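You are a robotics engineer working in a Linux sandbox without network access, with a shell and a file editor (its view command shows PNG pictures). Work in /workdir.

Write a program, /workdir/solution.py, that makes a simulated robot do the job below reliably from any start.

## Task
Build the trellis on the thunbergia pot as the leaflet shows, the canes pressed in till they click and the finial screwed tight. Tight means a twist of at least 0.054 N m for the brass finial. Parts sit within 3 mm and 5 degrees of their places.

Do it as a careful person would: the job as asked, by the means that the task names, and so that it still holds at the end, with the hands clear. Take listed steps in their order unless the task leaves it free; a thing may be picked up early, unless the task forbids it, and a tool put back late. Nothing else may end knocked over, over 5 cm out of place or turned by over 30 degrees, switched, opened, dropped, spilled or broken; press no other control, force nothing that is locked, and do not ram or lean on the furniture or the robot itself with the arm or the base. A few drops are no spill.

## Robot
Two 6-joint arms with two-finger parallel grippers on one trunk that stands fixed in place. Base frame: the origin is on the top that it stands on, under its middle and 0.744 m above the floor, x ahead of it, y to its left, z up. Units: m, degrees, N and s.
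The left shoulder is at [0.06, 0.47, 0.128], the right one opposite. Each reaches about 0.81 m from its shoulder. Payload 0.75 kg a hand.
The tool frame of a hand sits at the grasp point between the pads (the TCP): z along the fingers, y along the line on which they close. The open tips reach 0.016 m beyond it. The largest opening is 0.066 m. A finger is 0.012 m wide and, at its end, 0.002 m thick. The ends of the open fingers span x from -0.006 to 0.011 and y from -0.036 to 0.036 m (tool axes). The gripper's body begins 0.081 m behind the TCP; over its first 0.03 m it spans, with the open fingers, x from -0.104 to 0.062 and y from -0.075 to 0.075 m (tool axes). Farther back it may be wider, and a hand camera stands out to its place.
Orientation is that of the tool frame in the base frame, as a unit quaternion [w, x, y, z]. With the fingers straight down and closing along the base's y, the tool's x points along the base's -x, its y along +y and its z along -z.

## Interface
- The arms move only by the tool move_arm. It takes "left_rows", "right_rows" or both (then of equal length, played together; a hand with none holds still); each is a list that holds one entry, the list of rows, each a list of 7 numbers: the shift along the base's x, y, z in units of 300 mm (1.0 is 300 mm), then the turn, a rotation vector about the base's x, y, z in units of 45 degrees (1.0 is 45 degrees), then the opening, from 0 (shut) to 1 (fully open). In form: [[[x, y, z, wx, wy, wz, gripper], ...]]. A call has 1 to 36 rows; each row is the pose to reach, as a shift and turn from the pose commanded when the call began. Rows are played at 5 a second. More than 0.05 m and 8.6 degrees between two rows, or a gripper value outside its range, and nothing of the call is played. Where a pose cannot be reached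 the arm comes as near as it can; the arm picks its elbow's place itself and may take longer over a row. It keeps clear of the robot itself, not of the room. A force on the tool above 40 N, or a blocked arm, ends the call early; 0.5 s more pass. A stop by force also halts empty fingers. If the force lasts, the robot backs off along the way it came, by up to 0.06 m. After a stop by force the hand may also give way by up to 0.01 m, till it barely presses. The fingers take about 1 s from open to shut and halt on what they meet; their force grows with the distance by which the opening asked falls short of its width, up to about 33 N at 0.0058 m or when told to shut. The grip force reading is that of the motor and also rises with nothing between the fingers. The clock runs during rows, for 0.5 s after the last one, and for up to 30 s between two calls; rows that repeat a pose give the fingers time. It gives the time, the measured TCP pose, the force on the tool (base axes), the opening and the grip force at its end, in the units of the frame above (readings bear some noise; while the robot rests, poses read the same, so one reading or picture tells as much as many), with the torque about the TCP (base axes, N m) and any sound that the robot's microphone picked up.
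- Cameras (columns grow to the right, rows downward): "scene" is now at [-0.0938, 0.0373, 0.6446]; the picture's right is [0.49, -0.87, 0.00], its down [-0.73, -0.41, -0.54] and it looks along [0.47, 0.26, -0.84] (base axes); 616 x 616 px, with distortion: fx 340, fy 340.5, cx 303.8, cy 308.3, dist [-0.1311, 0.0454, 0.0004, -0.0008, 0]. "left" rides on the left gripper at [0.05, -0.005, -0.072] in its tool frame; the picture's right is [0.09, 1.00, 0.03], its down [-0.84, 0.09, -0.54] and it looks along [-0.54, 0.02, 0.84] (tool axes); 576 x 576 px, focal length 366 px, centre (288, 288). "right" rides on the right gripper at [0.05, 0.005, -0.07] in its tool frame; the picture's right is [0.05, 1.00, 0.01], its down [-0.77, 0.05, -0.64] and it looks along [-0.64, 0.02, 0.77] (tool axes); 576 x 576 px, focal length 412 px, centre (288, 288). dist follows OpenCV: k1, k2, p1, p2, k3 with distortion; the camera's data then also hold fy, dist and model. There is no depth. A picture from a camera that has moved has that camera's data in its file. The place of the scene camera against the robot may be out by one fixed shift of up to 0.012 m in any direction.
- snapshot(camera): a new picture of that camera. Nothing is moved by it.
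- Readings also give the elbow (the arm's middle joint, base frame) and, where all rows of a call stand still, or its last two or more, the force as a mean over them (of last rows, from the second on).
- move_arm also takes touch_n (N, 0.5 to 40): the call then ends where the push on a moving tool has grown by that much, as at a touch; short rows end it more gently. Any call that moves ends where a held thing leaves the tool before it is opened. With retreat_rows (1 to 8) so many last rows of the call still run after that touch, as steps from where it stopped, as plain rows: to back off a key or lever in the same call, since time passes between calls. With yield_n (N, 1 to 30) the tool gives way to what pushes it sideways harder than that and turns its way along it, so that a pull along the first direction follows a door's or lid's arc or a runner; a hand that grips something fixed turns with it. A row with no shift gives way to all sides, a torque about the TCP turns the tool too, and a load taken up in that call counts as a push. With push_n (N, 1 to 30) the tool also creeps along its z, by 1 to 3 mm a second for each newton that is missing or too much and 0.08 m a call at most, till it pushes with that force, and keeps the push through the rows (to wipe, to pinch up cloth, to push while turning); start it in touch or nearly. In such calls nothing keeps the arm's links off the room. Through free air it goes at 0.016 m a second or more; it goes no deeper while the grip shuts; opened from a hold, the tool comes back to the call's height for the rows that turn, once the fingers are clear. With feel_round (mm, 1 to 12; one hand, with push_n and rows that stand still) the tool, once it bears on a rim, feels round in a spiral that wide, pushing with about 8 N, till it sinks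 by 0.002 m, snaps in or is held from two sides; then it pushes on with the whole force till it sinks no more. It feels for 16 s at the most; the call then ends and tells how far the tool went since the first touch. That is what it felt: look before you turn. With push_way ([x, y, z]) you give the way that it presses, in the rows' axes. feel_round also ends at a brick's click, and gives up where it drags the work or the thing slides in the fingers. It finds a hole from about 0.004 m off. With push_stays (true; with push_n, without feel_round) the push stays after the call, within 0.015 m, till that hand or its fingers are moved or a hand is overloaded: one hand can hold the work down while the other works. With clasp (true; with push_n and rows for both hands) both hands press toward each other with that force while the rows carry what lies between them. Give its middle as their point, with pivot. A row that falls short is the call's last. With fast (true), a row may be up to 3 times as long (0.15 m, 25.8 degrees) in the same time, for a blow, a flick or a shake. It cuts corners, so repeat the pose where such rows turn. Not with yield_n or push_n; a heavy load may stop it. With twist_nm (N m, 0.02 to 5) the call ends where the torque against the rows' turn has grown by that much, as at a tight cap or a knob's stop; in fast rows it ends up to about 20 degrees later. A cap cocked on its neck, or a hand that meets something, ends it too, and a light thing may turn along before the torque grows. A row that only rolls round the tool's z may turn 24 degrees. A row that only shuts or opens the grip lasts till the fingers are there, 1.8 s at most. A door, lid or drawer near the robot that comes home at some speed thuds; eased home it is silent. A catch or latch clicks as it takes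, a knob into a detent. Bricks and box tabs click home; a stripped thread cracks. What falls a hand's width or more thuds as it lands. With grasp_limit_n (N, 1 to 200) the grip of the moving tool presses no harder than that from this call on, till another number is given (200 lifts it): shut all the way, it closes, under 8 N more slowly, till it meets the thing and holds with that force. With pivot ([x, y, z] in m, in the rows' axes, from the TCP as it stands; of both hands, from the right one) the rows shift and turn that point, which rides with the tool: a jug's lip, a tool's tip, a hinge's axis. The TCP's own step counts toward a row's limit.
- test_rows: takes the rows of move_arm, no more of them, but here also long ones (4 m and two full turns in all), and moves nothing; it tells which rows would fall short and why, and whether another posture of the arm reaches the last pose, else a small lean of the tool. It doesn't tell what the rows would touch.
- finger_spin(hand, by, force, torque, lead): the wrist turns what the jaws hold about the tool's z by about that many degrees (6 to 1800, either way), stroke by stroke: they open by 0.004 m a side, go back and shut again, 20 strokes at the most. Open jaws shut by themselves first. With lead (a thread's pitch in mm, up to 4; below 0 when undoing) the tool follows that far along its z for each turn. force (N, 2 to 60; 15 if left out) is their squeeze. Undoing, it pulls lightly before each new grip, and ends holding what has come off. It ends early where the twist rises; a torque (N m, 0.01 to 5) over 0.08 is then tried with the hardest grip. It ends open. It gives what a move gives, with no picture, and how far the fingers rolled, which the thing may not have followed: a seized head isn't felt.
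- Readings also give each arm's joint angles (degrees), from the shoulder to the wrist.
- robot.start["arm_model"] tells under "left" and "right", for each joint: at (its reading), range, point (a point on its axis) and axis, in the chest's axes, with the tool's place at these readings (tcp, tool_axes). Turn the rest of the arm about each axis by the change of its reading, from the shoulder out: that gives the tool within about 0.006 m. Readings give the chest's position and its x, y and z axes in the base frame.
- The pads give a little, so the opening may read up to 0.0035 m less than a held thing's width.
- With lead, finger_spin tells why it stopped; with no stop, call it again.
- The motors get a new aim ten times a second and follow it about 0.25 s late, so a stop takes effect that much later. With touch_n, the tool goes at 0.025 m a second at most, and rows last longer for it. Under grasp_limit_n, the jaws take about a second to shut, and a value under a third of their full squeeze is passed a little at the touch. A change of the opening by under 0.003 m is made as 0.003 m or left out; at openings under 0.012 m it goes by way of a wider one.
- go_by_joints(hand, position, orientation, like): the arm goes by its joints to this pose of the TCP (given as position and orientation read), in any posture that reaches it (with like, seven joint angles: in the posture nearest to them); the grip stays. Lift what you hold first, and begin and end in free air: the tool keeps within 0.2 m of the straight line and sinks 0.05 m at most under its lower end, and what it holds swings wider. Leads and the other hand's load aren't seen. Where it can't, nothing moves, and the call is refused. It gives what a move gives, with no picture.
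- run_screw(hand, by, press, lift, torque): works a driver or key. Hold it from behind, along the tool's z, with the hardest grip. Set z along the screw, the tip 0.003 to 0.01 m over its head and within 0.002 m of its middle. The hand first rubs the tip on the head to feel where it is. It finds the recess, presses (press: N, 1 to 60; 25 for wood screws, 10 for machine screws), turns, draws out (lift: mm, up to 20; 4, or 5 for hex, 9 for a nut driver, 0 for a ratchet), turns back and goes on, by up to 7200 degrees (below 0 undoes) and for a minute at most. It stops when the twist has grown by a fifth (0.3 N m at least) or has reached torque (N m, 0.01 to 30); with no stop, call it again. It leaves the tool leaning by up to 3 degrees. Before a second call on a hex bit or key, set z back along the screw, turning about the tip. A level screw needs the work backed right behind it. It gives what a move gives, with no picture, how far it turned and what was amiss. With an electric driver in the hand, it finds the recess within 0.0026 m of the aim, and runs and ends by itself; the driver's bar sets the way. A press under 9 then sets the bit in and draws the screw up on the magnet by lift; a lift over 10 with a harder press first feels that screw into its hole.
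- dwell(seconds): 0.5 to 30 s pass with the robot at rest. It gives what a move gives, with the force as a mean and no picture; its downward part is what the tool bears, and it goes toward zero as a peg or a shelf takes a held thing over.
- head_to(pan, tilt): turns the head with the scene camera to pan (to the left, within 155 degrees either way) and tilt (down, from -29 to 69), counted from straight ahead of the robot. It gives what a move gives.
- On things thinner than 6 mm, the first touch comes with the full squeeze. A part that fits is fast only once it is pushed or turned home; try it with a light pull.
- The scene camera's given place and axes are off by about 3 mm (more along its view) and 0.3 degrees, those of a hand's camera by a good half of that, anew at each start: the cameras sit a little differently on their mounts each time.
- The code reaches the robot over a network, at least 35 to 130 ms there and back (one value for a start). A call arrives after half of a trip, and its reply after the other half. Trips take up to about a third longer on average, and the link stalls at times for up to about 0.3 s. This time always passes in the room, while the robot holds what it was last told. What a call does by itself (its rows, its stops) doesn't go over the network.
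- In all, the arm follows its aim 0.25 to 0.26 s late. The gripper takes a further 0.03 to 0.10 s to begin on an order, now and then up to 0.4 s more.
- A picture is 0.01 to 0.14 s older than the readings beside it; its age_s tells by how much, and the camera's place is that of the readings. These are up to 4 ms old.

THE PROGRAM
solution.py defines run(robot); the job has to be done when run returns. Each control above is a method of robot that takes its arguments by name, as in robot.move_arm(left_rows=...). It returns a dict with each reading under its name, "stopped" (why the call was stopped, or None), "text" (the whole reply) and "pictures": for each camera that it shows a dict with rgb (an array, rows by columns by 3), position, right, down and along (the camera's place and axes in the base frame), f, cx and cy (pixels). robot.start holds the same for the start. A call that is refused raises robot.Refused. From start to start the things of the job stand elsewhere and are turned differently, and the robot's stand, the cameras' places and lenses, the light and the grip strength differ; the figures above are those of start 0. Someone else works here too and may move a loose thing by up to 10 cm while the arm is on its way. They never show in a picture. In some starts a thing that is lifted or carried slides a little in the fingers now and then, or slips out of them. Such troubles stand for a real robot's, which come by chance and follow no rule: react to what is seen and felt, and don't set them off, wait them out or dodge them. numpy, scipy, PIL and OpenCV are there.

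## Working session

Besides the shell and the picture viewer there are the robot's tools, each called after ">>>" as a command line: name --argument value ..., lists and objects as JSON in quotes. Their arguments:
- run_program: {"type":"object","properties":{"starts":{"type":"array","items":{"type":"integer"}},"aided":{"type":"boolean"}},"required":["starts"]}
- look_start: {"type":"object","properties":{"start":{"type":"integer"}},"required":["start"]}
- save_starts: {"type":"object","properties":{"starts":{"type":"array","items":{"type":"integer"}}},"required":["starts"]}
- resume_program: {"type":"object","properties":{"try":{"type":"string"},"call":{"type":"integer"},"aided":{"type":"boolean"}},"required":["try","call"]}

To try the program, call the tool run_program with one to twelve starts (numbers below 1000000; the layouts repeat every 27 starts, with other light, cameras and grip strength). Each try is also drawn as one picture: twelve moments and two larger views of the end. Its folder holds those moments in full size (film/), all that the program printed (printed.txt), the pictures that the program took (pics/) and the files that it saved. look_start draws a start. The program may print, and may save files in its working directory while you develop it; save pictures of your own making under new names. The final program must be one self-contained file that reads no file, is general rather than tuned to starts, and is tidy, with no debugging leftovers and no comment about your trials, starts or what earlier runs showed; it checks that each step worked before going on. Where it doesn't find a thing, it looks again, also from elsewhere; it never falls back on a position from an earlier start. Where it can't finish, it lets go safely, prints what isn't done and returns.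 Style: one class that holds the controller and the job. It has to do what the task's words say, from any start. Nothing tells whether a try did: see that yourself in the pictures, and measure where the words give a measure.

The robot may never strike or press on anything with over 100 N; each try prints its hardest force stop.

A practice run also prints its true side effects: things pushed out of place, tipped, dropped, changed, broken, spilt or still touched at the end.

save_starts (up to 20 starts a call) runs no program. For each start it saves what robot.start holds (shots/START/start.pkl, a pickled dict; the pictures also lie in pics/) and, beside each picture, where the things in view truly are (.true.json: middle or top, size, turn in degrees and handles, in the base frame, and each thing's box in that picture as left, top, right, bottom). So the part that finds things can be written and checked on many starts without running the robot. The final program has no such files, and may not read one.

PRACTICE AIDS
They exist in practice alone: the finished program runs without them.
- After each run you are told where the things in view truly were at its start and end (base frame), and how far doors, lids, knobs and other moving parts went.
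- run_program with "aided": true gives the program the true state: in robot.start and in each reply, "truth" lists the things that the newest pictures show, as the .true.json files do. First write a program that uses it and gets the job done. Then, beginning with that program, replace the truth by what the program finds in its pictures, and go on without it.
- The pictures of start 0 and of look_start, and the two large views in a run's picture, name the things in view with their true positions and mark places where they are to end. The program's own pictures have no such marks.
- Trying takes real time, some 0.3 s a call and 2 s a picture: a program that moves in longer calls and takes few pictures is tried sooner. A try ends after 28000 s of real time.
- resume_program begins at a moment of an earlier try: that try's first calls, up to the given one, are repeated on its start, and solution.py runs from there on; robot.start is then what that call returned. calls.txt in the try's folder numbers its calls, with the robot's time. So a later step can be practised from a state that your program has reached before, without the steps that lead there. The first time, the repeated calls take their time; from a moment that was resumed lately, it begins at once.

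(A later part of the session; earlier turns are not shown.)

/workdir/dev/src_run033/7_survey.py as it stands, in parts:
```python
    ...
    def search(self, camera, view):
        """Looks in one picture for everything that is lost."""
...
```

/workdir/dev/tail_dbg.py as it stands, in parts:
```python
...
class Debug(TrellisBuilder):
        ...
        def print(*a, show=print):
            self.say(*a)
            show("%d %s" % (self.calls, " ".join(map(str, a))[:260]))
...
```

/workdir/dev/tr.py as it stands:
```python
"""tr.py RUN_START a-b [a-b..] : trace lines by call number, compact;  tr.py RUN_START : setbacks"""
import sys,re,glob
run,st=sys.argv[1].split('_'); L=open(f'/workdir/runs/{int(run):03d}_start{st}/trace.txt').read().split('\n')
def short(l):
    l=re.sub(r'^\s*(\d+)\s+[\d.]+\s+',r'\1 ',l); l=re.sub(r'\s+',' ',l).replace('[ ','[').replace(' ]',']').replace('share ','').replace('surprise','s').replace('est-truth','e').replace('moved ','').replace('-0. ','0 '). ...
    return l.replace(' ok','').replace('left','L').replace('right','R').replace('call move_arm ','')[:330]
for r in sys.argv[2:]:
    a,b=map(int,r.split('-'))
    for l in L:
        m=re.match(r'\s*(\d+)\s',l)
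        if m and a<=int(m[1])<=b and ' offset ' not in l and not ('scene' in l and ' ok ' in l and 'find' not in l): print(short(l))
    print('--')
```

```bash
cd /workdir/dev; cat > t55.py <<'EOF'
import glob,re,numpy as np
for d in sorted(glob.glob('/workdir/runs/02[5-9]_*')+glob.glob('/workdir/runs/03[13]_*')):
    held=None; out=[]; last=None; pushed=False
    for l in open(d+'/trace.txt'):
        m=re.search(r'v\d+ (left|right) (cane \d|hoop|crown|finial) (ok|FAIL).*moved \[(.*?)\]',l)
        if 'opening 0.0 ->' in l and float(l.split()[-2])>5: held=last; pushed=False
        elif 'opening' in l: held=None
        if 'push_n' in l: pushed=True
        if 'slipped' in l: out.append('%s OUT %s'%(l.split()[0],held)); held=None
        if m:
            last=m[2]; v=np.array(m[4].split(),float)
            if m[2]==held and not pushed and (np.linalg.norm(v[:3])>3.2 or abs(v[3:]).max()>5): out.append('%s %s %s'%(l.split()[0],held[:4],v.round().astype(int).tolist()))
    if out: print(d[-11:],'; '.join(out[:7]).replace(', ',','))
EOF
python3 t55.py
```

```text
025_start12 410 fini [-1,-2,-3,-2,2,-3]; 414 fini [0,0,5,0,-5,0]
025_start20 417 fini [1,-1,1,-6,-7,1]
025_start24 238 OUT cane 7; 339 cane [16,-2,0,-2,-12,0]; 342 cane [-10,0,-3,0,6,0]
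/025_start5 293 OUT cane 4; 405 crow [1,1,-4,1,-1,-2]; 433 fini [0,0,4,0,-5,0]; 437 fini [-2,0,4,0,0,0]; 478 fini [6,1,-10,2,-1,1]
026_start12 462 fini [2,0,6,0,-7,0]
/028_start3 21 OUT cane 4; 296 cane [4,1,0,0,-4,0]; 368 OUT finial
/028_start7 373 crow [2,2,-7,1,-1,0]; 401 OUT finial; 419 fini [2,0,8,0,-7,0]
/028_start8 415 fini [2,0,3,-2,-6,0]
029_start12 100 cane [-6,-2,-2,-1,3,1]
/029_start9 376 OUT finial
031_start30 360 fini [6,0,1,0,-3,0]
031_start40 142 hoop [0,-1,-14,-7,0,0]; 367 OUT finial
031_start41 177 hoop [0,-3,-2,0,0,-3]
031_start46 243 hoop [1,0,-6,-1,0,0]
033_start41 392 OUT crown
033_start47 168 hoop [0,1,-3,0,0,-1]
033_start53 131 hoop [-1,-1,-4,-1,0,1]; 315 OUT finial; 340 OUT finial; 361 OUT finial
```

```bash
cd /workdir/dev; python3 tr.py 33_51 22-32 395-441 | grep -v RECOVER | cut -c1-200
```

```text
23 v008 L cane 4 0.94 n 83 s 0 [-0.3 0 0.1 0.1 0.3 0.1] | e [3.6 -6.6 5.7] lean 0.7/0
23 v008 L pot 0.97 n 112 s 1 [1.1 0.3 1.6 0 -0.2 -0.3] | e [5.3 -5.6 0.9] lean 0.3/0
24 settle [1 -0.8 0.1]
25 v009 L cane 4 0.97 n 85 s 0 [0.2 -0.1 -0.2 0 -0.1 0.1] | e [3.9 -6.1 3.2] lean 0.3/0
25 v009 L pot 0.95 n 105 s 1 [-0.3 0 -0.1 0 0 0] | e [5.1 -5.6 1.1] lean 0.3/0
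28 settle [-0.3 0.4 -4.1] [-0.9 0 -0.7] [0.2 -0.7 0.1]
30 {'push_n': 10} | F [3.4, -3.5, 11.2]
32 v010 L pot 0.90 n 92 s 0 [0.2 0 0 0 0.1 0.1] | e [5.2 -5.6 1.1] lean 0.3/0
32 v010 L cane 4 0.93 n 90 s 8 [2.3 -0.9 0.6 -0.8 -2.1 -0.2] | e [3.7 -6.3 3.8] lean 0.6/1
32 Setback with the first cane in the pot: the cane 4 didn't go in
--
395 settle [-0.5 0.2 -0.1]
396 opening 0.0 -> 22.1 33.1
397 settle [0.9 -1.1 1.7]
398 v083 L crown 0.90 n 509 s 1 [-0.3 -0.2 -0.2 0.3 0.1 -0.3] | e [7.9 -4.1 0.2] lean 0.2/0
398 travel L [388 76 307] tilt 30 q [45 15 60 11 81 -33]
401 v084 L crown 0.89/0.90 n 506 s 2 [0.3 0.4 0.1 0.5 -0.4 -0.1] | e [5.5 -6.2 -0.2] lean 0.6/1
401 v084 L pot 0.91 n 51 s 1 [-0.5 -0.1 -0.1 0 0 -0.6] | e [7.1 -5.4 -0.4] lean 0.4/0
401 v084 L hoop 0.96 n 189 s 2 [-0.3 -0.4 0 0.1 -0.1 0.2] | e [7.4 -5.7 -1.2] lean 0.5/0
402 settle [0.7 0.8 -0.9]
403 v085 L crown 0.90/0.90 n 509 s 0 [0 0.1 0 0.1 0 -0] | e [6.3 -6.2 -0.3] lean 0.4/0
403 v085 L pot 0.93 n 66 s 1 [0 0.3 -0.1 0 0 0.1] | e [6.8 -5.6 -0.6] lean 0.4/0
403 v085 L hoop 0.95 n 216 s 1 [-0.2 -0.1 0.1 0 0 0] | e [7.3 -5.7 -1.2] lean 0.5/0
409 settle [-0.6 -0.5 -0.2] [-0.6 -0.5 -0.2] [0.6 1.2 -0.3] [-0.4 -0.9 0.7] [-1 -0.8 -0.4] [0.5 0.2 -0.1]
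411 {'push_n': 12} | F [4.5, -2.6, 12.2]
413 v086 L pot 0.94 n 64 s 0 [0.4 0.4 0.5 0.1 -0.1 0.1] | e [6.6 -5.7 -0.6] lean 0.4/0
413 v086 L hoop 0.20/0.92 n 255 s 3 [0.7 -0.6 2.7 -0.7 -1.2 0] | e [7.1 -6.5 -3] lean 1.1/2
413 v086 L crown 0.90/0.90 n 515 s 0 [0.1 0.1 0.1 0.2 -0.2 -0.1] | e [6.8 -6.1 -2.2] lean 1.8/3
414 opening 29.9 -> 29.9 0.3
415 settle [0.6 -2.4 -5.9]
416 v087 L pot 0.91 n 77 s 0 [0 0.1 0 0 0 -0] | e [6.6 -5.6 -0.6] lean 0.4/0
416 v087 L hoop 0.90/0.92 n 184 s 2 [0.1 -0.4 -0.9 0 0.5 0.1] | e [6 -5.8 -0.7] lean 0.6/0
416 v087 L crown 0.89/0.89 n 530 s 3 [1.4 -1.5 -0.6 0.6 0.7 0] | e [5.7 -6.4 -0.4] lean 0.5/0
416 STEP the finial on the crown
416 travel R [201 -33 189] tilt 45 q [87 4 104 -47 54 80]
420 v088 R pot 0.72/0.75/0.76 n 221 s 6 [7.2 -23.8 -20 -1.5 3.9 -5.3] | e [5.6 -6.7 -0.7] lean 0.4/0
420 travel R [339 -107 247] tilt 30 q [46 1 90 19 64 -30]
422 v089 R pot 0.93 n 196 s 2 [-1 -3.3 -2.4 -0.8 0.5 0.3] | e [5.2 -7.2 -0.4] lean 0.4/0
422 travel R [328 -148 128] tilt 60 q [34 -2 134 101 36 -119]
424 v090 R pot 0.82/0.81/0.82 n 214 s 2 [-1.4 1.9 -0.5 0 0.3 0.2] | e [5.8 -6.5 -0.5] lean 0.4/0
424 travel R [311 -117 117] tilt 0 q [54 17 88 3 76 43]
426 v091 R find finial table merit 0.84 n 62 [319 -128 4] | e [4 -4.3 -0.4] lean 90.0/90
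426 travel R [333 -109 62] tilt 10 q [52 30 78 3 83 5]
428 v092 R finial 0.84/0.82/0.87 n 80 s 1 [0.2 -2.6 0.3 -1.1 0.1 0] | e [5.9 -5 -0.4] lean 90.0/90
429 settle [0.8 0.5 0.7]
431 v093 R finial 0.92 n 130 s 8 [-2.2 0.2 -1.2 0 -0.1 0] | e [6.4 -4.6 0.1] lean 90.1/90
433 settle [0 0.2 -2.6] [-0.7 -0.3 -0.6]
434 opening 0.0 -> 20.9 33.1
435 settle [-0.3 -0.2 -4]
436 v094 R finial 0.95 n 82 s 1 [-1.5 -0.4 -0.1 -0.1 0.4 0.1] | e [6 -5.1 0.2] lean 90.7/90
436 travel R [380 72 308] tilt 80 q [74 30 63 -78 60 91]
440 v095 R finial 0.97 n 84 s 1 [-0.3 0.1 -0.2 0.1 0.1 0] | e [7.8 -4.3 -1.6] lean 0.8/1
440 v095 R hoop FAIL 0.00/0.00/0.00 n 0 s 0 [0 0 0 0 0 -0] | e [7.3 -4.3 -0.2] lean 0.5/0
440 v095 R crown FAIL 0.51/0.00/0.40 n 21 s 3 [0 0 0 0 0 -0] | e [6.9 -4.7 0.1] lean 0.5/0
440 Setback with the finial on the crown: the crown doesn't show where it was
441 settle [1.1 2.3 1.6]
--
```

```bash
cd /workdir/dev && wc -l src/* && cat src/1_head* src/2_arm* src/3_parts*
```

```text
   80 src/1_head.py
  110 src/2_arm.py
  184 src/3_parts.py
  209 src/4_vision.py
  237 src/5_estimate.py
  255 src/6_control.py
  117 src/7_survey.py
  320 src/8_job.py
 1512 total
"""Builds the pot trellis: four canes, the hoop, four more canes, the crown, the finial.

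The scene camera finds the parts roughly. The hand cameras then fit the parts' outlines, which
gives their exact places and also calibrates the arms. Lengths are in metres and angles in degrees,
but for joints and rotation vectors (radians). Poses are 4 x 4 matrices in the base frame.
"""
from contextlib import suppress
from types import SimpleNamespace

import cv2
import numpy as np
from scipy.ndimage import map_coordinates
from scipy.optimize import linear_sum_assignment
from scipy.spatial.distance import cdist
from scipy.spatial.transform import Rotation

HANDS = ("left", "right")
UP = np.array([0.0, 0.0, 1.0])
CHANCE = np.random.default_rng(0)


def require(condition, setback):
    if not condition:
        raise RuntimeError(setback)


# ---------------------------------------------------------------- poses

def shift(*xyz):
    pose = np.eye(4)
    pose[:3, 3] = np.hstack(xyz)
    return pose


def turn(axis, degrees):
    pose = np.eye(4)
    pose[:3, :3] = Rotation.from_euler(axis, degrees, degrees=True).as_matrix()
    return pose


def from_vector(vector):
    """The pose after a shift and a turn (a rotation vector) that are made together."""
    half = cv2.Rodrigues(np.array(vector[3:6], float) / 2)[0]
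    pose = np.eye(4)
    pose[:3, :3], pose[:3, 3] = half @ half, half @ vector[:3]
    return pose


def to_vector(pose):
    rotation = Rotation.from_matrix(pose[:3, :3]).as_rotvec()
    return np.r_[pose[:3, 3] @ cv2.Rodrigues(rotation / 2)[0], rotation]


def inverse(pose):
    return np.linalg.inv(pose)


def apply(pose, points):
    return np.asarray(points) @ pose[:3, :3].T + pose[:3, 3]


def heading(vector):
    return np.degrees(np.arctan2(vector[1], vector[0]))


def lean(pose):
    """The angle between a pose's z and the vertical."""
    return np.degrees(np.arccos(np.clip(pose[2, 2], -1, 1)))


def jacobian(function, size):
    value = function(np.zeros(size))
    return value, np.stack([(function(1e-6 * e) - value) / 1e-6 for e in np.eye(size)], axis=-1)


def from_above(tilt):
    """A tool that points down, its fingers tilted toward x and its camera on the other side."""
    return turn("y", 180 - tilt)


# ---------------------------------------------------------------- the arms

SIDE = {"left": -1, "right": 1}
SHOULDER = {"left": np.array([0.06, 0.47, 0.128]), "right": np.array([0.06, -0.47, 0.128])}
UPPER_ARM, FOREARM, HAND_LENGTH = np.array([0.06, 0.0, 0.3]), 0.3, 0.2
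JOINT_LOW = np.radians([-170, -98, 33, -115, 14, -166])
JOINT_HIGH = np.radians([170, 67, 173, 115, 123, 166])
FULL_OPENING, FINGER_REACH, PAD_MIDDLE = 0.066, 0.016, 0.0025
CAMERA_IN_TOOL, SIGHT_LINE = np.array([0.05, 0.0, -0.072]), np.array([-0.37, 0.0, 0.93])
LIMB_RADII = [0.04] * 2 + [0.05] * 3 + [0.042] * 5
MAST = [[0, 0, 0.058, -1, 0.053], [0, 0, 0.038, -1, 0.085]] + [[0.04 - 0.37 * z, 0, 0.018, z - 0.02, z + 0.02]
                                                               for z in np.arange(0.1, 0.6, 0.04)]
ARM_BASES = [[x, y, radius, -1, top] for y in (0.47, -0.47)
             for x, radius, top in ((0.06, 0.118, 0.082), (0.06, 0.06, 0.177), (-0.06, 0.06, 0.102))]


def rotations(axis, angles):
    matrices, a, b = np.zeros((len(angles), 3, 3)), (axis + 1) % 3, (axis + 2) % 3
    matrices[:, axis, axis] = 1
    matrices[:, a, a] = matrices[:, b, b] = np.cos(angles)
    matrices[:, b, a], matrices[:, a, b] = np.sin(angles), -np.sin(angles)
    return matrices


def forward(hand, joints):
    """Tool poses, and points along upper arm and forearm, for rows of six joint angles."""
    q, side = np.atleast_2d(joints), SIDE[hand]
    upper = rotations(2, side * q[:, 0]) @ rotations(1, q[:, 1])
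    lower = upper @ rotations(1, q[:, 2])
    limbs = ([SHOULDER[hand] + length * upper[:, :, 2] for length in np.linspace(0.19, UPPER_ARM[2], 3)]
             + [SHOULDER[hand] + upper @ UPPER_ARM + length * lower[:, :, 2] for length in np.linspace(0, FOREARM, 7)])
    axes = lower @ rotations(2, side * q[:, 3]) @ rotations(1, q[:, 4]) @ rotations(2, side * q[:, 5])
    tools = np.tile(np.eye(4), (len(q), 1, 1))
    tools[:, :3, :3], tools[:, :3, 3] = axes, limbs[-1] + HAND_LENGTH * axes[:, :, 2]
    return tools, np.stack(limbs, axis=1)


def backward(hand, tools):
    """Rows of joint angles for tool poses; out of reach, the elbow lies beyond its limit."""
    tools, side = np.reshape(tools, (-1, 4, 4)), SIDE[hand]
    wrist = tools[:, :3, 3] - HAND_LENGTH * tools[:, :3, 2] - SHOULDER[hand]
    span, upper = np.linalg.norm(wrist, axis=1), np.linalg.norm(UPPER_ARM)
    crook = np.arctan2(UPPER_ARM[0], UPPER_ARM[2])
    bend = np.arccos(np.clip((span**2 - upper**2 - FOREARM**2) / (2 * upper * FOREARM), -1, 1))
    swing = np.arctan2(wrist[:, 1], wrist[:, 0])
    pitch = (np.arctan2(np.hypot(wrist[:, 0], wrist[:, 1]), wrist[:, 2])
             - np.arctan2(FOREARM * np.sin(bend), upper + FOREARM * np.cos(bend)))
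    rest = np.swapaxes(rotations(2, swing) @ rotations(1, pitch + bend), 1, 2) @ tools[:, :3, :3]
    return np.stack([side * swing, pitch - crook, bend + crook, side * np.arctan2(rest[:, 1, 2], rest[:, 0, 2]),
                     np.arccos(np.clip(rest[:, 2, 2], -1, 1)),
                     side * np.arctan2(rest[:, 2, 1], -rest[:, 2, 0])], axis=1)


def margins(joints):
    """The degrees that each row of joint angles has left to the nearest limit."""
    return np.degrees(np.minimum(joints - JOINT_LOW, JOINT_HIGH - joints).min(axis=-1))


def joint_errors(joints, errors):
    """True less read joint angles, given six offsets and three sags under gravity."""
    q = np.atleast_2d(joints)
    hand = HAND_LENGTH / 2 * (np.sin(q[:, 1] + q[:, 2]) * np.cos(q[:, 4])
                              + np.cos(q[:, 1] + q[:, 2]) * np.cos(q[:, 3]) * np.sin(q[:, 4]))
    forearm = hand + FOREARM * np.sin(q[:, 1] + q[:, 2])
    arm = forearm + UPPER_ARM[2] * np.sin(q[:, 1]) + UPPER_ARM[0] * np.cos(q[:, 1])
    change = np.tile(errors[:6], (len(q), 1))
    change[:, [1, 2, 4]] += errors[6:9] * np.c_[arm, forearm, hand]
    return change


def between(hand, start, end, step=0.03, angle=7.0):
    """Rows of joint angles from just after start to end, in steps that the tool can take."""
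    tools = forward(hand, np.linspace(start, end, 9))[0]
    shifts = np.linalg.norm(np.diff(tools[:, :3, 3], axis=0), axis=1)
    turns = Rotation.from_matrix(tools[1:, :3, :3] @ np.swapaxes(tools[:-1, :3, :3], 1, 2)).magnitude()
    count = int(8 * max(shifts.max() / step, np.degrees(turns.max()) / angle)) + 1
    return np.linspace(start, end, count + 1)[1:]


def finger_hulls(opening):
    """The corners of both fingers' halves in the tool frame."""
    sections = ((FINGER_REACH + 0.001, (-0.0065, 0.0075), (0, 0.003)), (-0.045, (-0.009, 0.028), (0.003, 0.04)),
                (-0.068, (-0.02, 0.03), (0.004, 0.04)))
    return [np.array([[x, side * (opening / 2 + y), z] for z, xs, ys in half for x in xs for y in ys])
            for side in (-1, 1) for half in (sections[:2], sections[1:])]


def hand_balls(opening):
    """Balls (x, y, z, radius) in the tool frame that cover fingers, rail, camera, housing and wrist."""
    fingers = [[x, side * (opening / 2 + y), z, radius] for side in (-1, 1) for x, y, z, radius in
               ((-0.004, 0.001, 0.0135, 0.003), (0.004, 0.001, 0.0135, 0.003),
                (0.002, 0.003, -0.002, 0.009), (0.003, 0.007, -0.02, 0.014),
                (-0.006, 0.013, -0.04, 0.013), (0.013, 0.013, -0.04, 0.013),
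                (-0.012, 0.02, -0.062, 0.015), (0.019, 0.02, -0.062, 0.015))]
    rail = [[x, y, -0.094, 0.019] for x in (-0.014, 0.014) for y in np.linspace(-0.062, 0.062, 6)]
    return np.array(fingers + rail + [[*CAMERA_IN_TOOL, 0.015], [-0.085, 0, -0.118, 0.034], [-0.05, 0, -0.135, 0.028],
                                      [0, 0, -0.14, 0.042]])


def gaps(points, posts):
    """For each point, its least gap to upright posts (x, y, radius, bottom, top)."""
    least = []
    for chunk in np.array_split(points.reshape(-1, 3), 1 + points.size // 3000):
        beside = cdist(chunk[:, :2], posts[:, :2]) - posts[:, 2]
        above = np.maximum(chunk[:, 2:] - posts[:, 4], posts[:, 3] - chunk[:, 2:])
        outside = np.sqrt(np.maximum(beside, 0)**2 + np.maximum(above, 0)**2)
        least.append((outside + np.minimum(np.maximum(beside, above), 0)).min(axis=1))
    return np.concatenate(least).reshape(points.shape[:-1])


# ---------------------------------------------------------------- the parts
# Each part's frame lies in the middle of its foot, z up, with sockets on its x and y axes.
# The whole kit comes a few percent larger or smaller; that scale is measured at run time.

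CLAY, GREEN, IRON, BRASS, PALE, BRIGHT, ROBOT, LEAF = range(8)
SOCKET_CIRCLE, SOCKET_TOP, RIM_RADIUS, RIM_TOP, SOIL_TOP = 0.0676, 0.087, 0.0882, 0.0855, 0.075
PLANT_RADIUS, PLANT_TOP = 0.047, 0.186
CANE_LENGTH, CANE_RADIUS, SPIGOT = 0.087, 0.0059, 0.0145
BLOCK_SIZE = np.array([0.1, 0.22, 0.021])
HOOP_HEIGHT, BOSS_RADIUS, CUP_DEPTH = 0.0313, 0.0106, 0.0124
HUB_RADIUS, HUB_TOP, STUD_TOP = 0.0117, 0.0543, 0.0645
FINIAL_RADIUS, FINIAL_LENGTH, THREAD, PITCH, TIGHT = 0.012, 0.0399, 0.0058, 0.001, 0.054
TWIST = 1.4 * TIGHT
STOREY = CANE_LENGTH - SPIGOT - CUP_DEPTH
QUARTERS = np.array([[1.0, 0.0], [0.0, 1.0], [-1.0, 0.0], [0.0, -1.0]])
SOCKETS = SOCKET_CIRCLE * QUARTERS
BLOCK_HOLES = np.array([[x, y, 0.006] for x in (-0.03, 0.03) for y in (-0.09, -0.03, 0.03, 0.09)])


def around(count):
    angles = 2 * np.pi * np.arange(count) / count
    return np.stack([np.cos(angles), np.sin(angles), np.zeros(count)], axis=1)


def cone(a, b, radius_a, radius_b, colour):
    """A convex solid between two circles, as (corners, colour)."""
    a, b = np.array(a, float), np.array(b, float)
    across = np.linalg.svd([b - a])[2][1:]
    spokes = 1.005 * around(24)[:, :2] @ across
    return np.vstack([a + radius_a * spokes, b + radius_b * spokes]), colour


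def lathe(profile, colour, at=(0, 0)):
    return [cone((*at, z0), (*at, z1), r0, r1, colour) for (z0, r0), (z1, r1) in zip(profile, profile[1:])]


def wire(points, radius):
    return [cone(a, b, radius, radius, IRON) for a, b in zip(points, points[1:])]


def ring(height):
    points = SOCKET_CIRCLE * 1.002 * around(32) + height * UP
    return wire(np.vstack([points, points[:1]]), 0.0035)


def placed(solids, pose):
    return [(apply(pose, corners), colour) for corners, colour in solids]


def rim(at, height, radius, colour, count):
    """Rows (point, tangent, outward, colour) along the edge of an upper face; below 0 the radius is a hole's."""
    spokes = around(count)
    return np.c_[np.r_[at, height] + abs(radius) * spokes, np.cross(UP, spokes), np.sign(radius) * spokes,
                 np.full(count, colour)]


def balls(points, radius):
    return [(*point, radius) for point in points]


def marks_around(bulk, rest):
    """Pairs of points, one in a part that rests so and one in the air level beside it."""
    centres, radii = apply(rest, bulk[:, :3]), bulk[:, 3]
    inside = np.repeat(centres, 8, axis=0)
    outside = inside + ((radii + 0.007)[:, None, None] * around(8)).reshape(-1, 3)
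    free = (np.linalg.norm(outside[:, None, :2] - centres[:, :2], axis=2) > radii + 0.005).all(axis=1)
    return np.stack([inside, outside], axis=1)[free]


def marks_along(corners, gap):
    """Pairs of points, just inside and just outside a rectangle's edges."""
    marks = []
    for a, b, c in zip(corners, np.roll(corners, -1, axis=0), np.roll(corners, -2, axis=0)):
        inward = gap * (c - b) / np.linalg.norm(c - b)
        marks += [(point + inward, point - inward) for point in np.linspace(a, b, 10)[1:-1]]
    return np.array(marks)


def grip(hold, tilt, facing=0, depth=0.0, cost=0.0, aside=PAD_MIDDLE):
    """A way to hold a part: the point between the pads, and the tool's pose from there."""
    return SimpleNamespace(hold=np.array(hold), cost=cost + abs(tilt) / 20,
                           tool=turn("z", facing) @ from_above(tilt) @ shift(-aside, 0, -depth))


def cross_grip(height, tilt, bite, cost):
    """A grip across a round part that lies on the table, the fingers' lower corners by bite under its axis."""
    slant = np.radians(abs(tilt) - 90)
    corner = abs(np.sin(slant)) * 0.0065 - np.sign(tilt) * np.sin(slant) * PAD_MIDDLE
    return grip(height * UP, tilt, depth=FINGER_REACH - (bite - corner) / np.cos(slant), cost=cost)


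def lying(radius, length):
    """The pose of a round part that lies along x, its middle over the origin."""
    return shift(-length / 2, 0, radius) @ turn("y", 90)


def model(colour, solids, bulk, rims=(), rest=np.eye(4), marks=None, **more):
    """A part: its looks (solids, rims), balls that fill its bulk, how it rests and the marks it is found by."""
    bulk = np.array(bulk)
    return SimpleNamespace(colour=colour, solids=solids, bulk=bulk, rims=np.vstack([np.zeros((0, 10)), *rims]),
                           rest=rest, marks=marks_around(bulk, rest) if marks is None else marks,
                           **{"sizes": (1,), "contrast": 25, "sure": 0.65, "blur": 0.0004, **more})


POT = model(
    CLAY, [], [(0, 0, top - radius, radius) for radius, top in
               ((RIM_RADIUS, SOCKET_TOP), (PLANT_RADIUS, 0.15), (0.027, PLANT_TOP))],
    [rim((0, 0), RIM_TOP, RIM_RADIUS, CLAY, 100), rim((0, 0), RIM_TOP, -0.0822, BRIGHT, 100)]
    + [rim(at, SOCKET_TOP, radius, BRIGHT, count) for at in SOCKETS for radius, count in ((0.0105, 24), (-0.00415, 14))],
    marks=np.array([(0.0855 * way, 0.074 * way) for way in around(32) if abs(way).max() < 0.95]
                   + [(at + 0.0075 * way, at + 0.02 * way) for at in SOCKET_CIRCLE * around(4) for way in around(8)
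                      if way @ at < 0.01]) + RIM_TOP * UP,
    sizes=(0.96, 1, 1.04), headings=range(0, 90, 6))
POT_BODY = lathe([(0, 0.066), (RIM_TOP, RIM_RADIUS)], CLAY)
PLANT = lathe([(0.09, 0.03), (0.125, PLANT_RADIUS), (PLANT_TOP - 0.008, 0.036)], LEAF)
CANE = model(
    GREEN, lathe([(0.0151, CANE_RADIUS), (CANE_LENGTH - 0.0038, CANE_RADIUS), (CANE_LENGTH, 0.003)], GREEN)
    + [solid for z in (0.033, 0.058) for solid in lathe([(z - 0.0012, 0.0065), (z + 0.0012, 0.0065)], GREEN)],
    balls(np.outer(np.linspace(CANE_RADIUS, CANE_LENGTH - CANE_RADIUS, 6), UP), CANE_RADIUS),
    rest=lying(0.0065, CANE_LENGTH), headings=range(0, 360, 10), width=2 * CANE_RADIUS, spins=range(0, 360, 15),
    grips=[grip(0.07 * UP, tilt, depth=0.002, cost=2 * (tilt > 30)) for tilt in (0, 10, 20, 30, 40)]
    + [cross_grip(0.066, tilt, 0.004, 2) for tilt in (60, 75, 90, -60, -75, -90)])
BARE_CANE = model(GREEN, CANE.solids + lathe([(0, 0.0025), (0.0008, 0.0041), (0.0151, 0.0041)], PALE), CANE.bulk)
HOOP = model(
    IRON, ring(0.0197) + [solid for at in SOCKETS for solid in
                          lathe([(0, BOSS_RADIUS), (HOOP_HEIGHT, BOSS_RADIUS)], IRON, at)
                          + lathe([(0.0116, 0.0113), (0.0136, 0.0113)], IRON, at)],
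    balls([(*at, z) for at in SOCKETS for z in (BOSS_RADIUS, HOOP_HEIGHT - BOSS_RADIUS)], BOSS_RADIUS)
    + balls(SOCKET_CIRCLE * around(24) + 0.0197 * UP, 0.0045),
    [rim(at, HOOP_HEIGHT - 0.0012, -0.0038, BRIGHT, 14) for at in SOCKETS],
    headings=range(0, 90, 9), width=2 * BOSS_RADIUS, spins=range(0, 360, 90),
    grips=[grip((SOCKET_CIRCLE, 0, 0.024), tilt, facing) for tilt in (0, 15, 30) for facing in (90, -90)])
CROWN_ARM = ((SOCKET_CIRCLE, 0.022), (0.0611, 0.0355), (0.045, 0.043), (0.025, 0.0461), (0.008, 0.046))
CROWN = model(
    IRON, ring(0.0143) + lathe([(0.0381, HUB_RADIUS), (HUB_TOP, HUB_RADIUS)], IRON)
    + [solid for way in QUARTERS for solid in wire([(*(radius * way), z) for radius, z in CROWN_ARM], 0.0027)
       + lathe([(0, BOSS_RADIUS), (0.0198, BOSS_RADIUS), (0.0243, 0.0059)], IRON, SOCKET_CIRCLE * way)],
    balls([(*at, BOSS_RADIUS) for at in SOCKETS], BOSS_RADIUS) + balls(SOCKET_CIRCLE * around(24) + 0.0143 * UP, 0.0045)
    + balls([(*(radius * way), z) for way in QUARTERS for radius, z in CROWN_ARM[1:4]], 0.004)
    + [(0, 0, HUB_TOP - HUB_RADIUS, HUB_RADIUS), (0, 0, STUD_TOP - 0.003, 0.003)],
    headings=range(0, 90, 9), sure=0.8, width=2 * HUB_RADIUS, spins=range(0, 360, 90),
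    grips=[grip(0.047 * UP, tilt, 45, 0.007) for tilt in (0, 10, 20, 30)])
FINIAL = model(
    BRASS, lathe([(0, FINIAL_RADIUS), (0.0119, FINIAL_RADIUS)], BRASS)
    + lathe([(0.0119, 0.0069), (0.0203, 0.01165), (0.028, 0.0101), (FINIAL_LENGTH, 0.0017)], BRASS),
    balls(np.outer([0.011, 0.024], UP), 0.011) + [(0, 0, FINIAL_LENGTH - 0.005, 0.005)],
    [rim((0, 0), FINIAL_LENGTH, 0.0017, BRASS, 24)],
    rest=lying(FINIAL_RADIUS, FINIAL_LENGTH), headings=range(0, 360, 15), width=2 * FINIAL_RADIUS,
    contrast=55, blur=0.0005, spins=range(0, 360, 12),
    # Near a tilt of -30 degrees the camera sees the held finial end-on, which tells little.
    grips=[cross_grip(0.011, tilt, 0.0075, 6 * np.exp(-((tilt + 30) / 30)**2))
           for tilt in (*range(50, 131, 10), *range(-122, -41, 10))]
    + [cross_grip(0.006, tilt, 0.006, 2) for tilt in (75, 90, 105, 115, -105, -115)]
    + [grip(0.012 * UP, 0, depth=0.009, cost=2)])
SCREWING_GRIPS = [grip(0.014 * UP, tilt, depth=0.008, cost=tilt / 12, aside=0) for tilt in range(0, 61, 5)]
BLOCK_FACE = np.array([[-0.5, -0.5, 1], [0.5, -0.5, 1], [0.5, 0.5, 1], [-0.5, 0.5, 1]]) * BLOCK_SIZE
BLOCK = model(
    BRASS, [(np.vstack([BLOCK_FACE, BLOCK_FACE * [1, 1, 0]]), BRASS)],
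    balls([(x, y, BLOCK_SIZE[2] - 0.029) for x in (-0.025, 0.025) for y in np.linspace(-0.086, 0.086, 6)], 0.029),
    marks=marks_along(BLOCK_FACE, 0.008), headings=range(0, 180, 4))
CARD = np.array([[0, -0.215, 0], [0, 0.215, 0], [0.155, 0.215, 0.27], [0.155, -0.215, 0.27]])
LEAFLET = model(
    BRIGHT, [(CARD, BRIGHT)],
    balls([(0.03 + 0.57 * z, y, z) for z in (0, 0.06, 0.13, 0.2, 0.26) for y in np.linspace(-0.2, 0.2, 9)], 0.035),
    marks=marks_along(CARD, 0.011), sizes=(0.92, 0.97, 1.02, 1.07), headings=range(-70, 70, 4), sure=0.78)
KIT = {"pot": POT, "block": BLOCK, "leaflet": LEAFLET, "crown": CROWN, "hoop": HOOP, "finial": FINIAL}
STACK, CANES = ["pot", "hoop", "crown"], [f"cane {number}" for number in range(8)]


def seat_for(title, part, support, place, depth, short, force, hover=0.025):
    """A part's place on its support. They meet at depth above there, and a push of force takes it short of there."""
    return SimpleNamespace(title=title, part=part, support=support, place=np.array(place), depth=depth, short=short,
                           force=force, hover=hover, guides=STACK[:STACK.index(support) + 1][-2:])


CANE_SEATS = [seat_for(f"the {count} cane in the {support}", CANE, support, (*at, top - SPIGOT), SPIGOT, 0.004, 10)
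              for support, top in (("pot", SOCKET_TOP), ("hoop", HOOP_HEIGHT))
              for count, at in zip(("first", "second", "third", "fourth"), SOCKETS)]
HOOP_SEAT = seat_for("the hoop on the canes", HOOP, "pot", (SOCKET_TOP + STOREY) * UP, CUP_DEPTH, 0.001, 12)
CROWN_SEAT = seat_for("the crown on the canes", CROWN, "hoop", (HOOP_HEIGHT + STOREY) * UP, CUP_DEPTH, 0.001, 12)
FINIAL_SEAT = seat_for("the finial on the crown", FINIAL, "crown", HUB_TOP * UP, STUD_TOP - HUB_TOP, 0.005, 4, 0.014)
SEATS = [*CANE_SEATS[:4], HOOP_SEAT, *CANE_SEATS[4:], CROWN_SEAT, FINIAL_SEAT]
```

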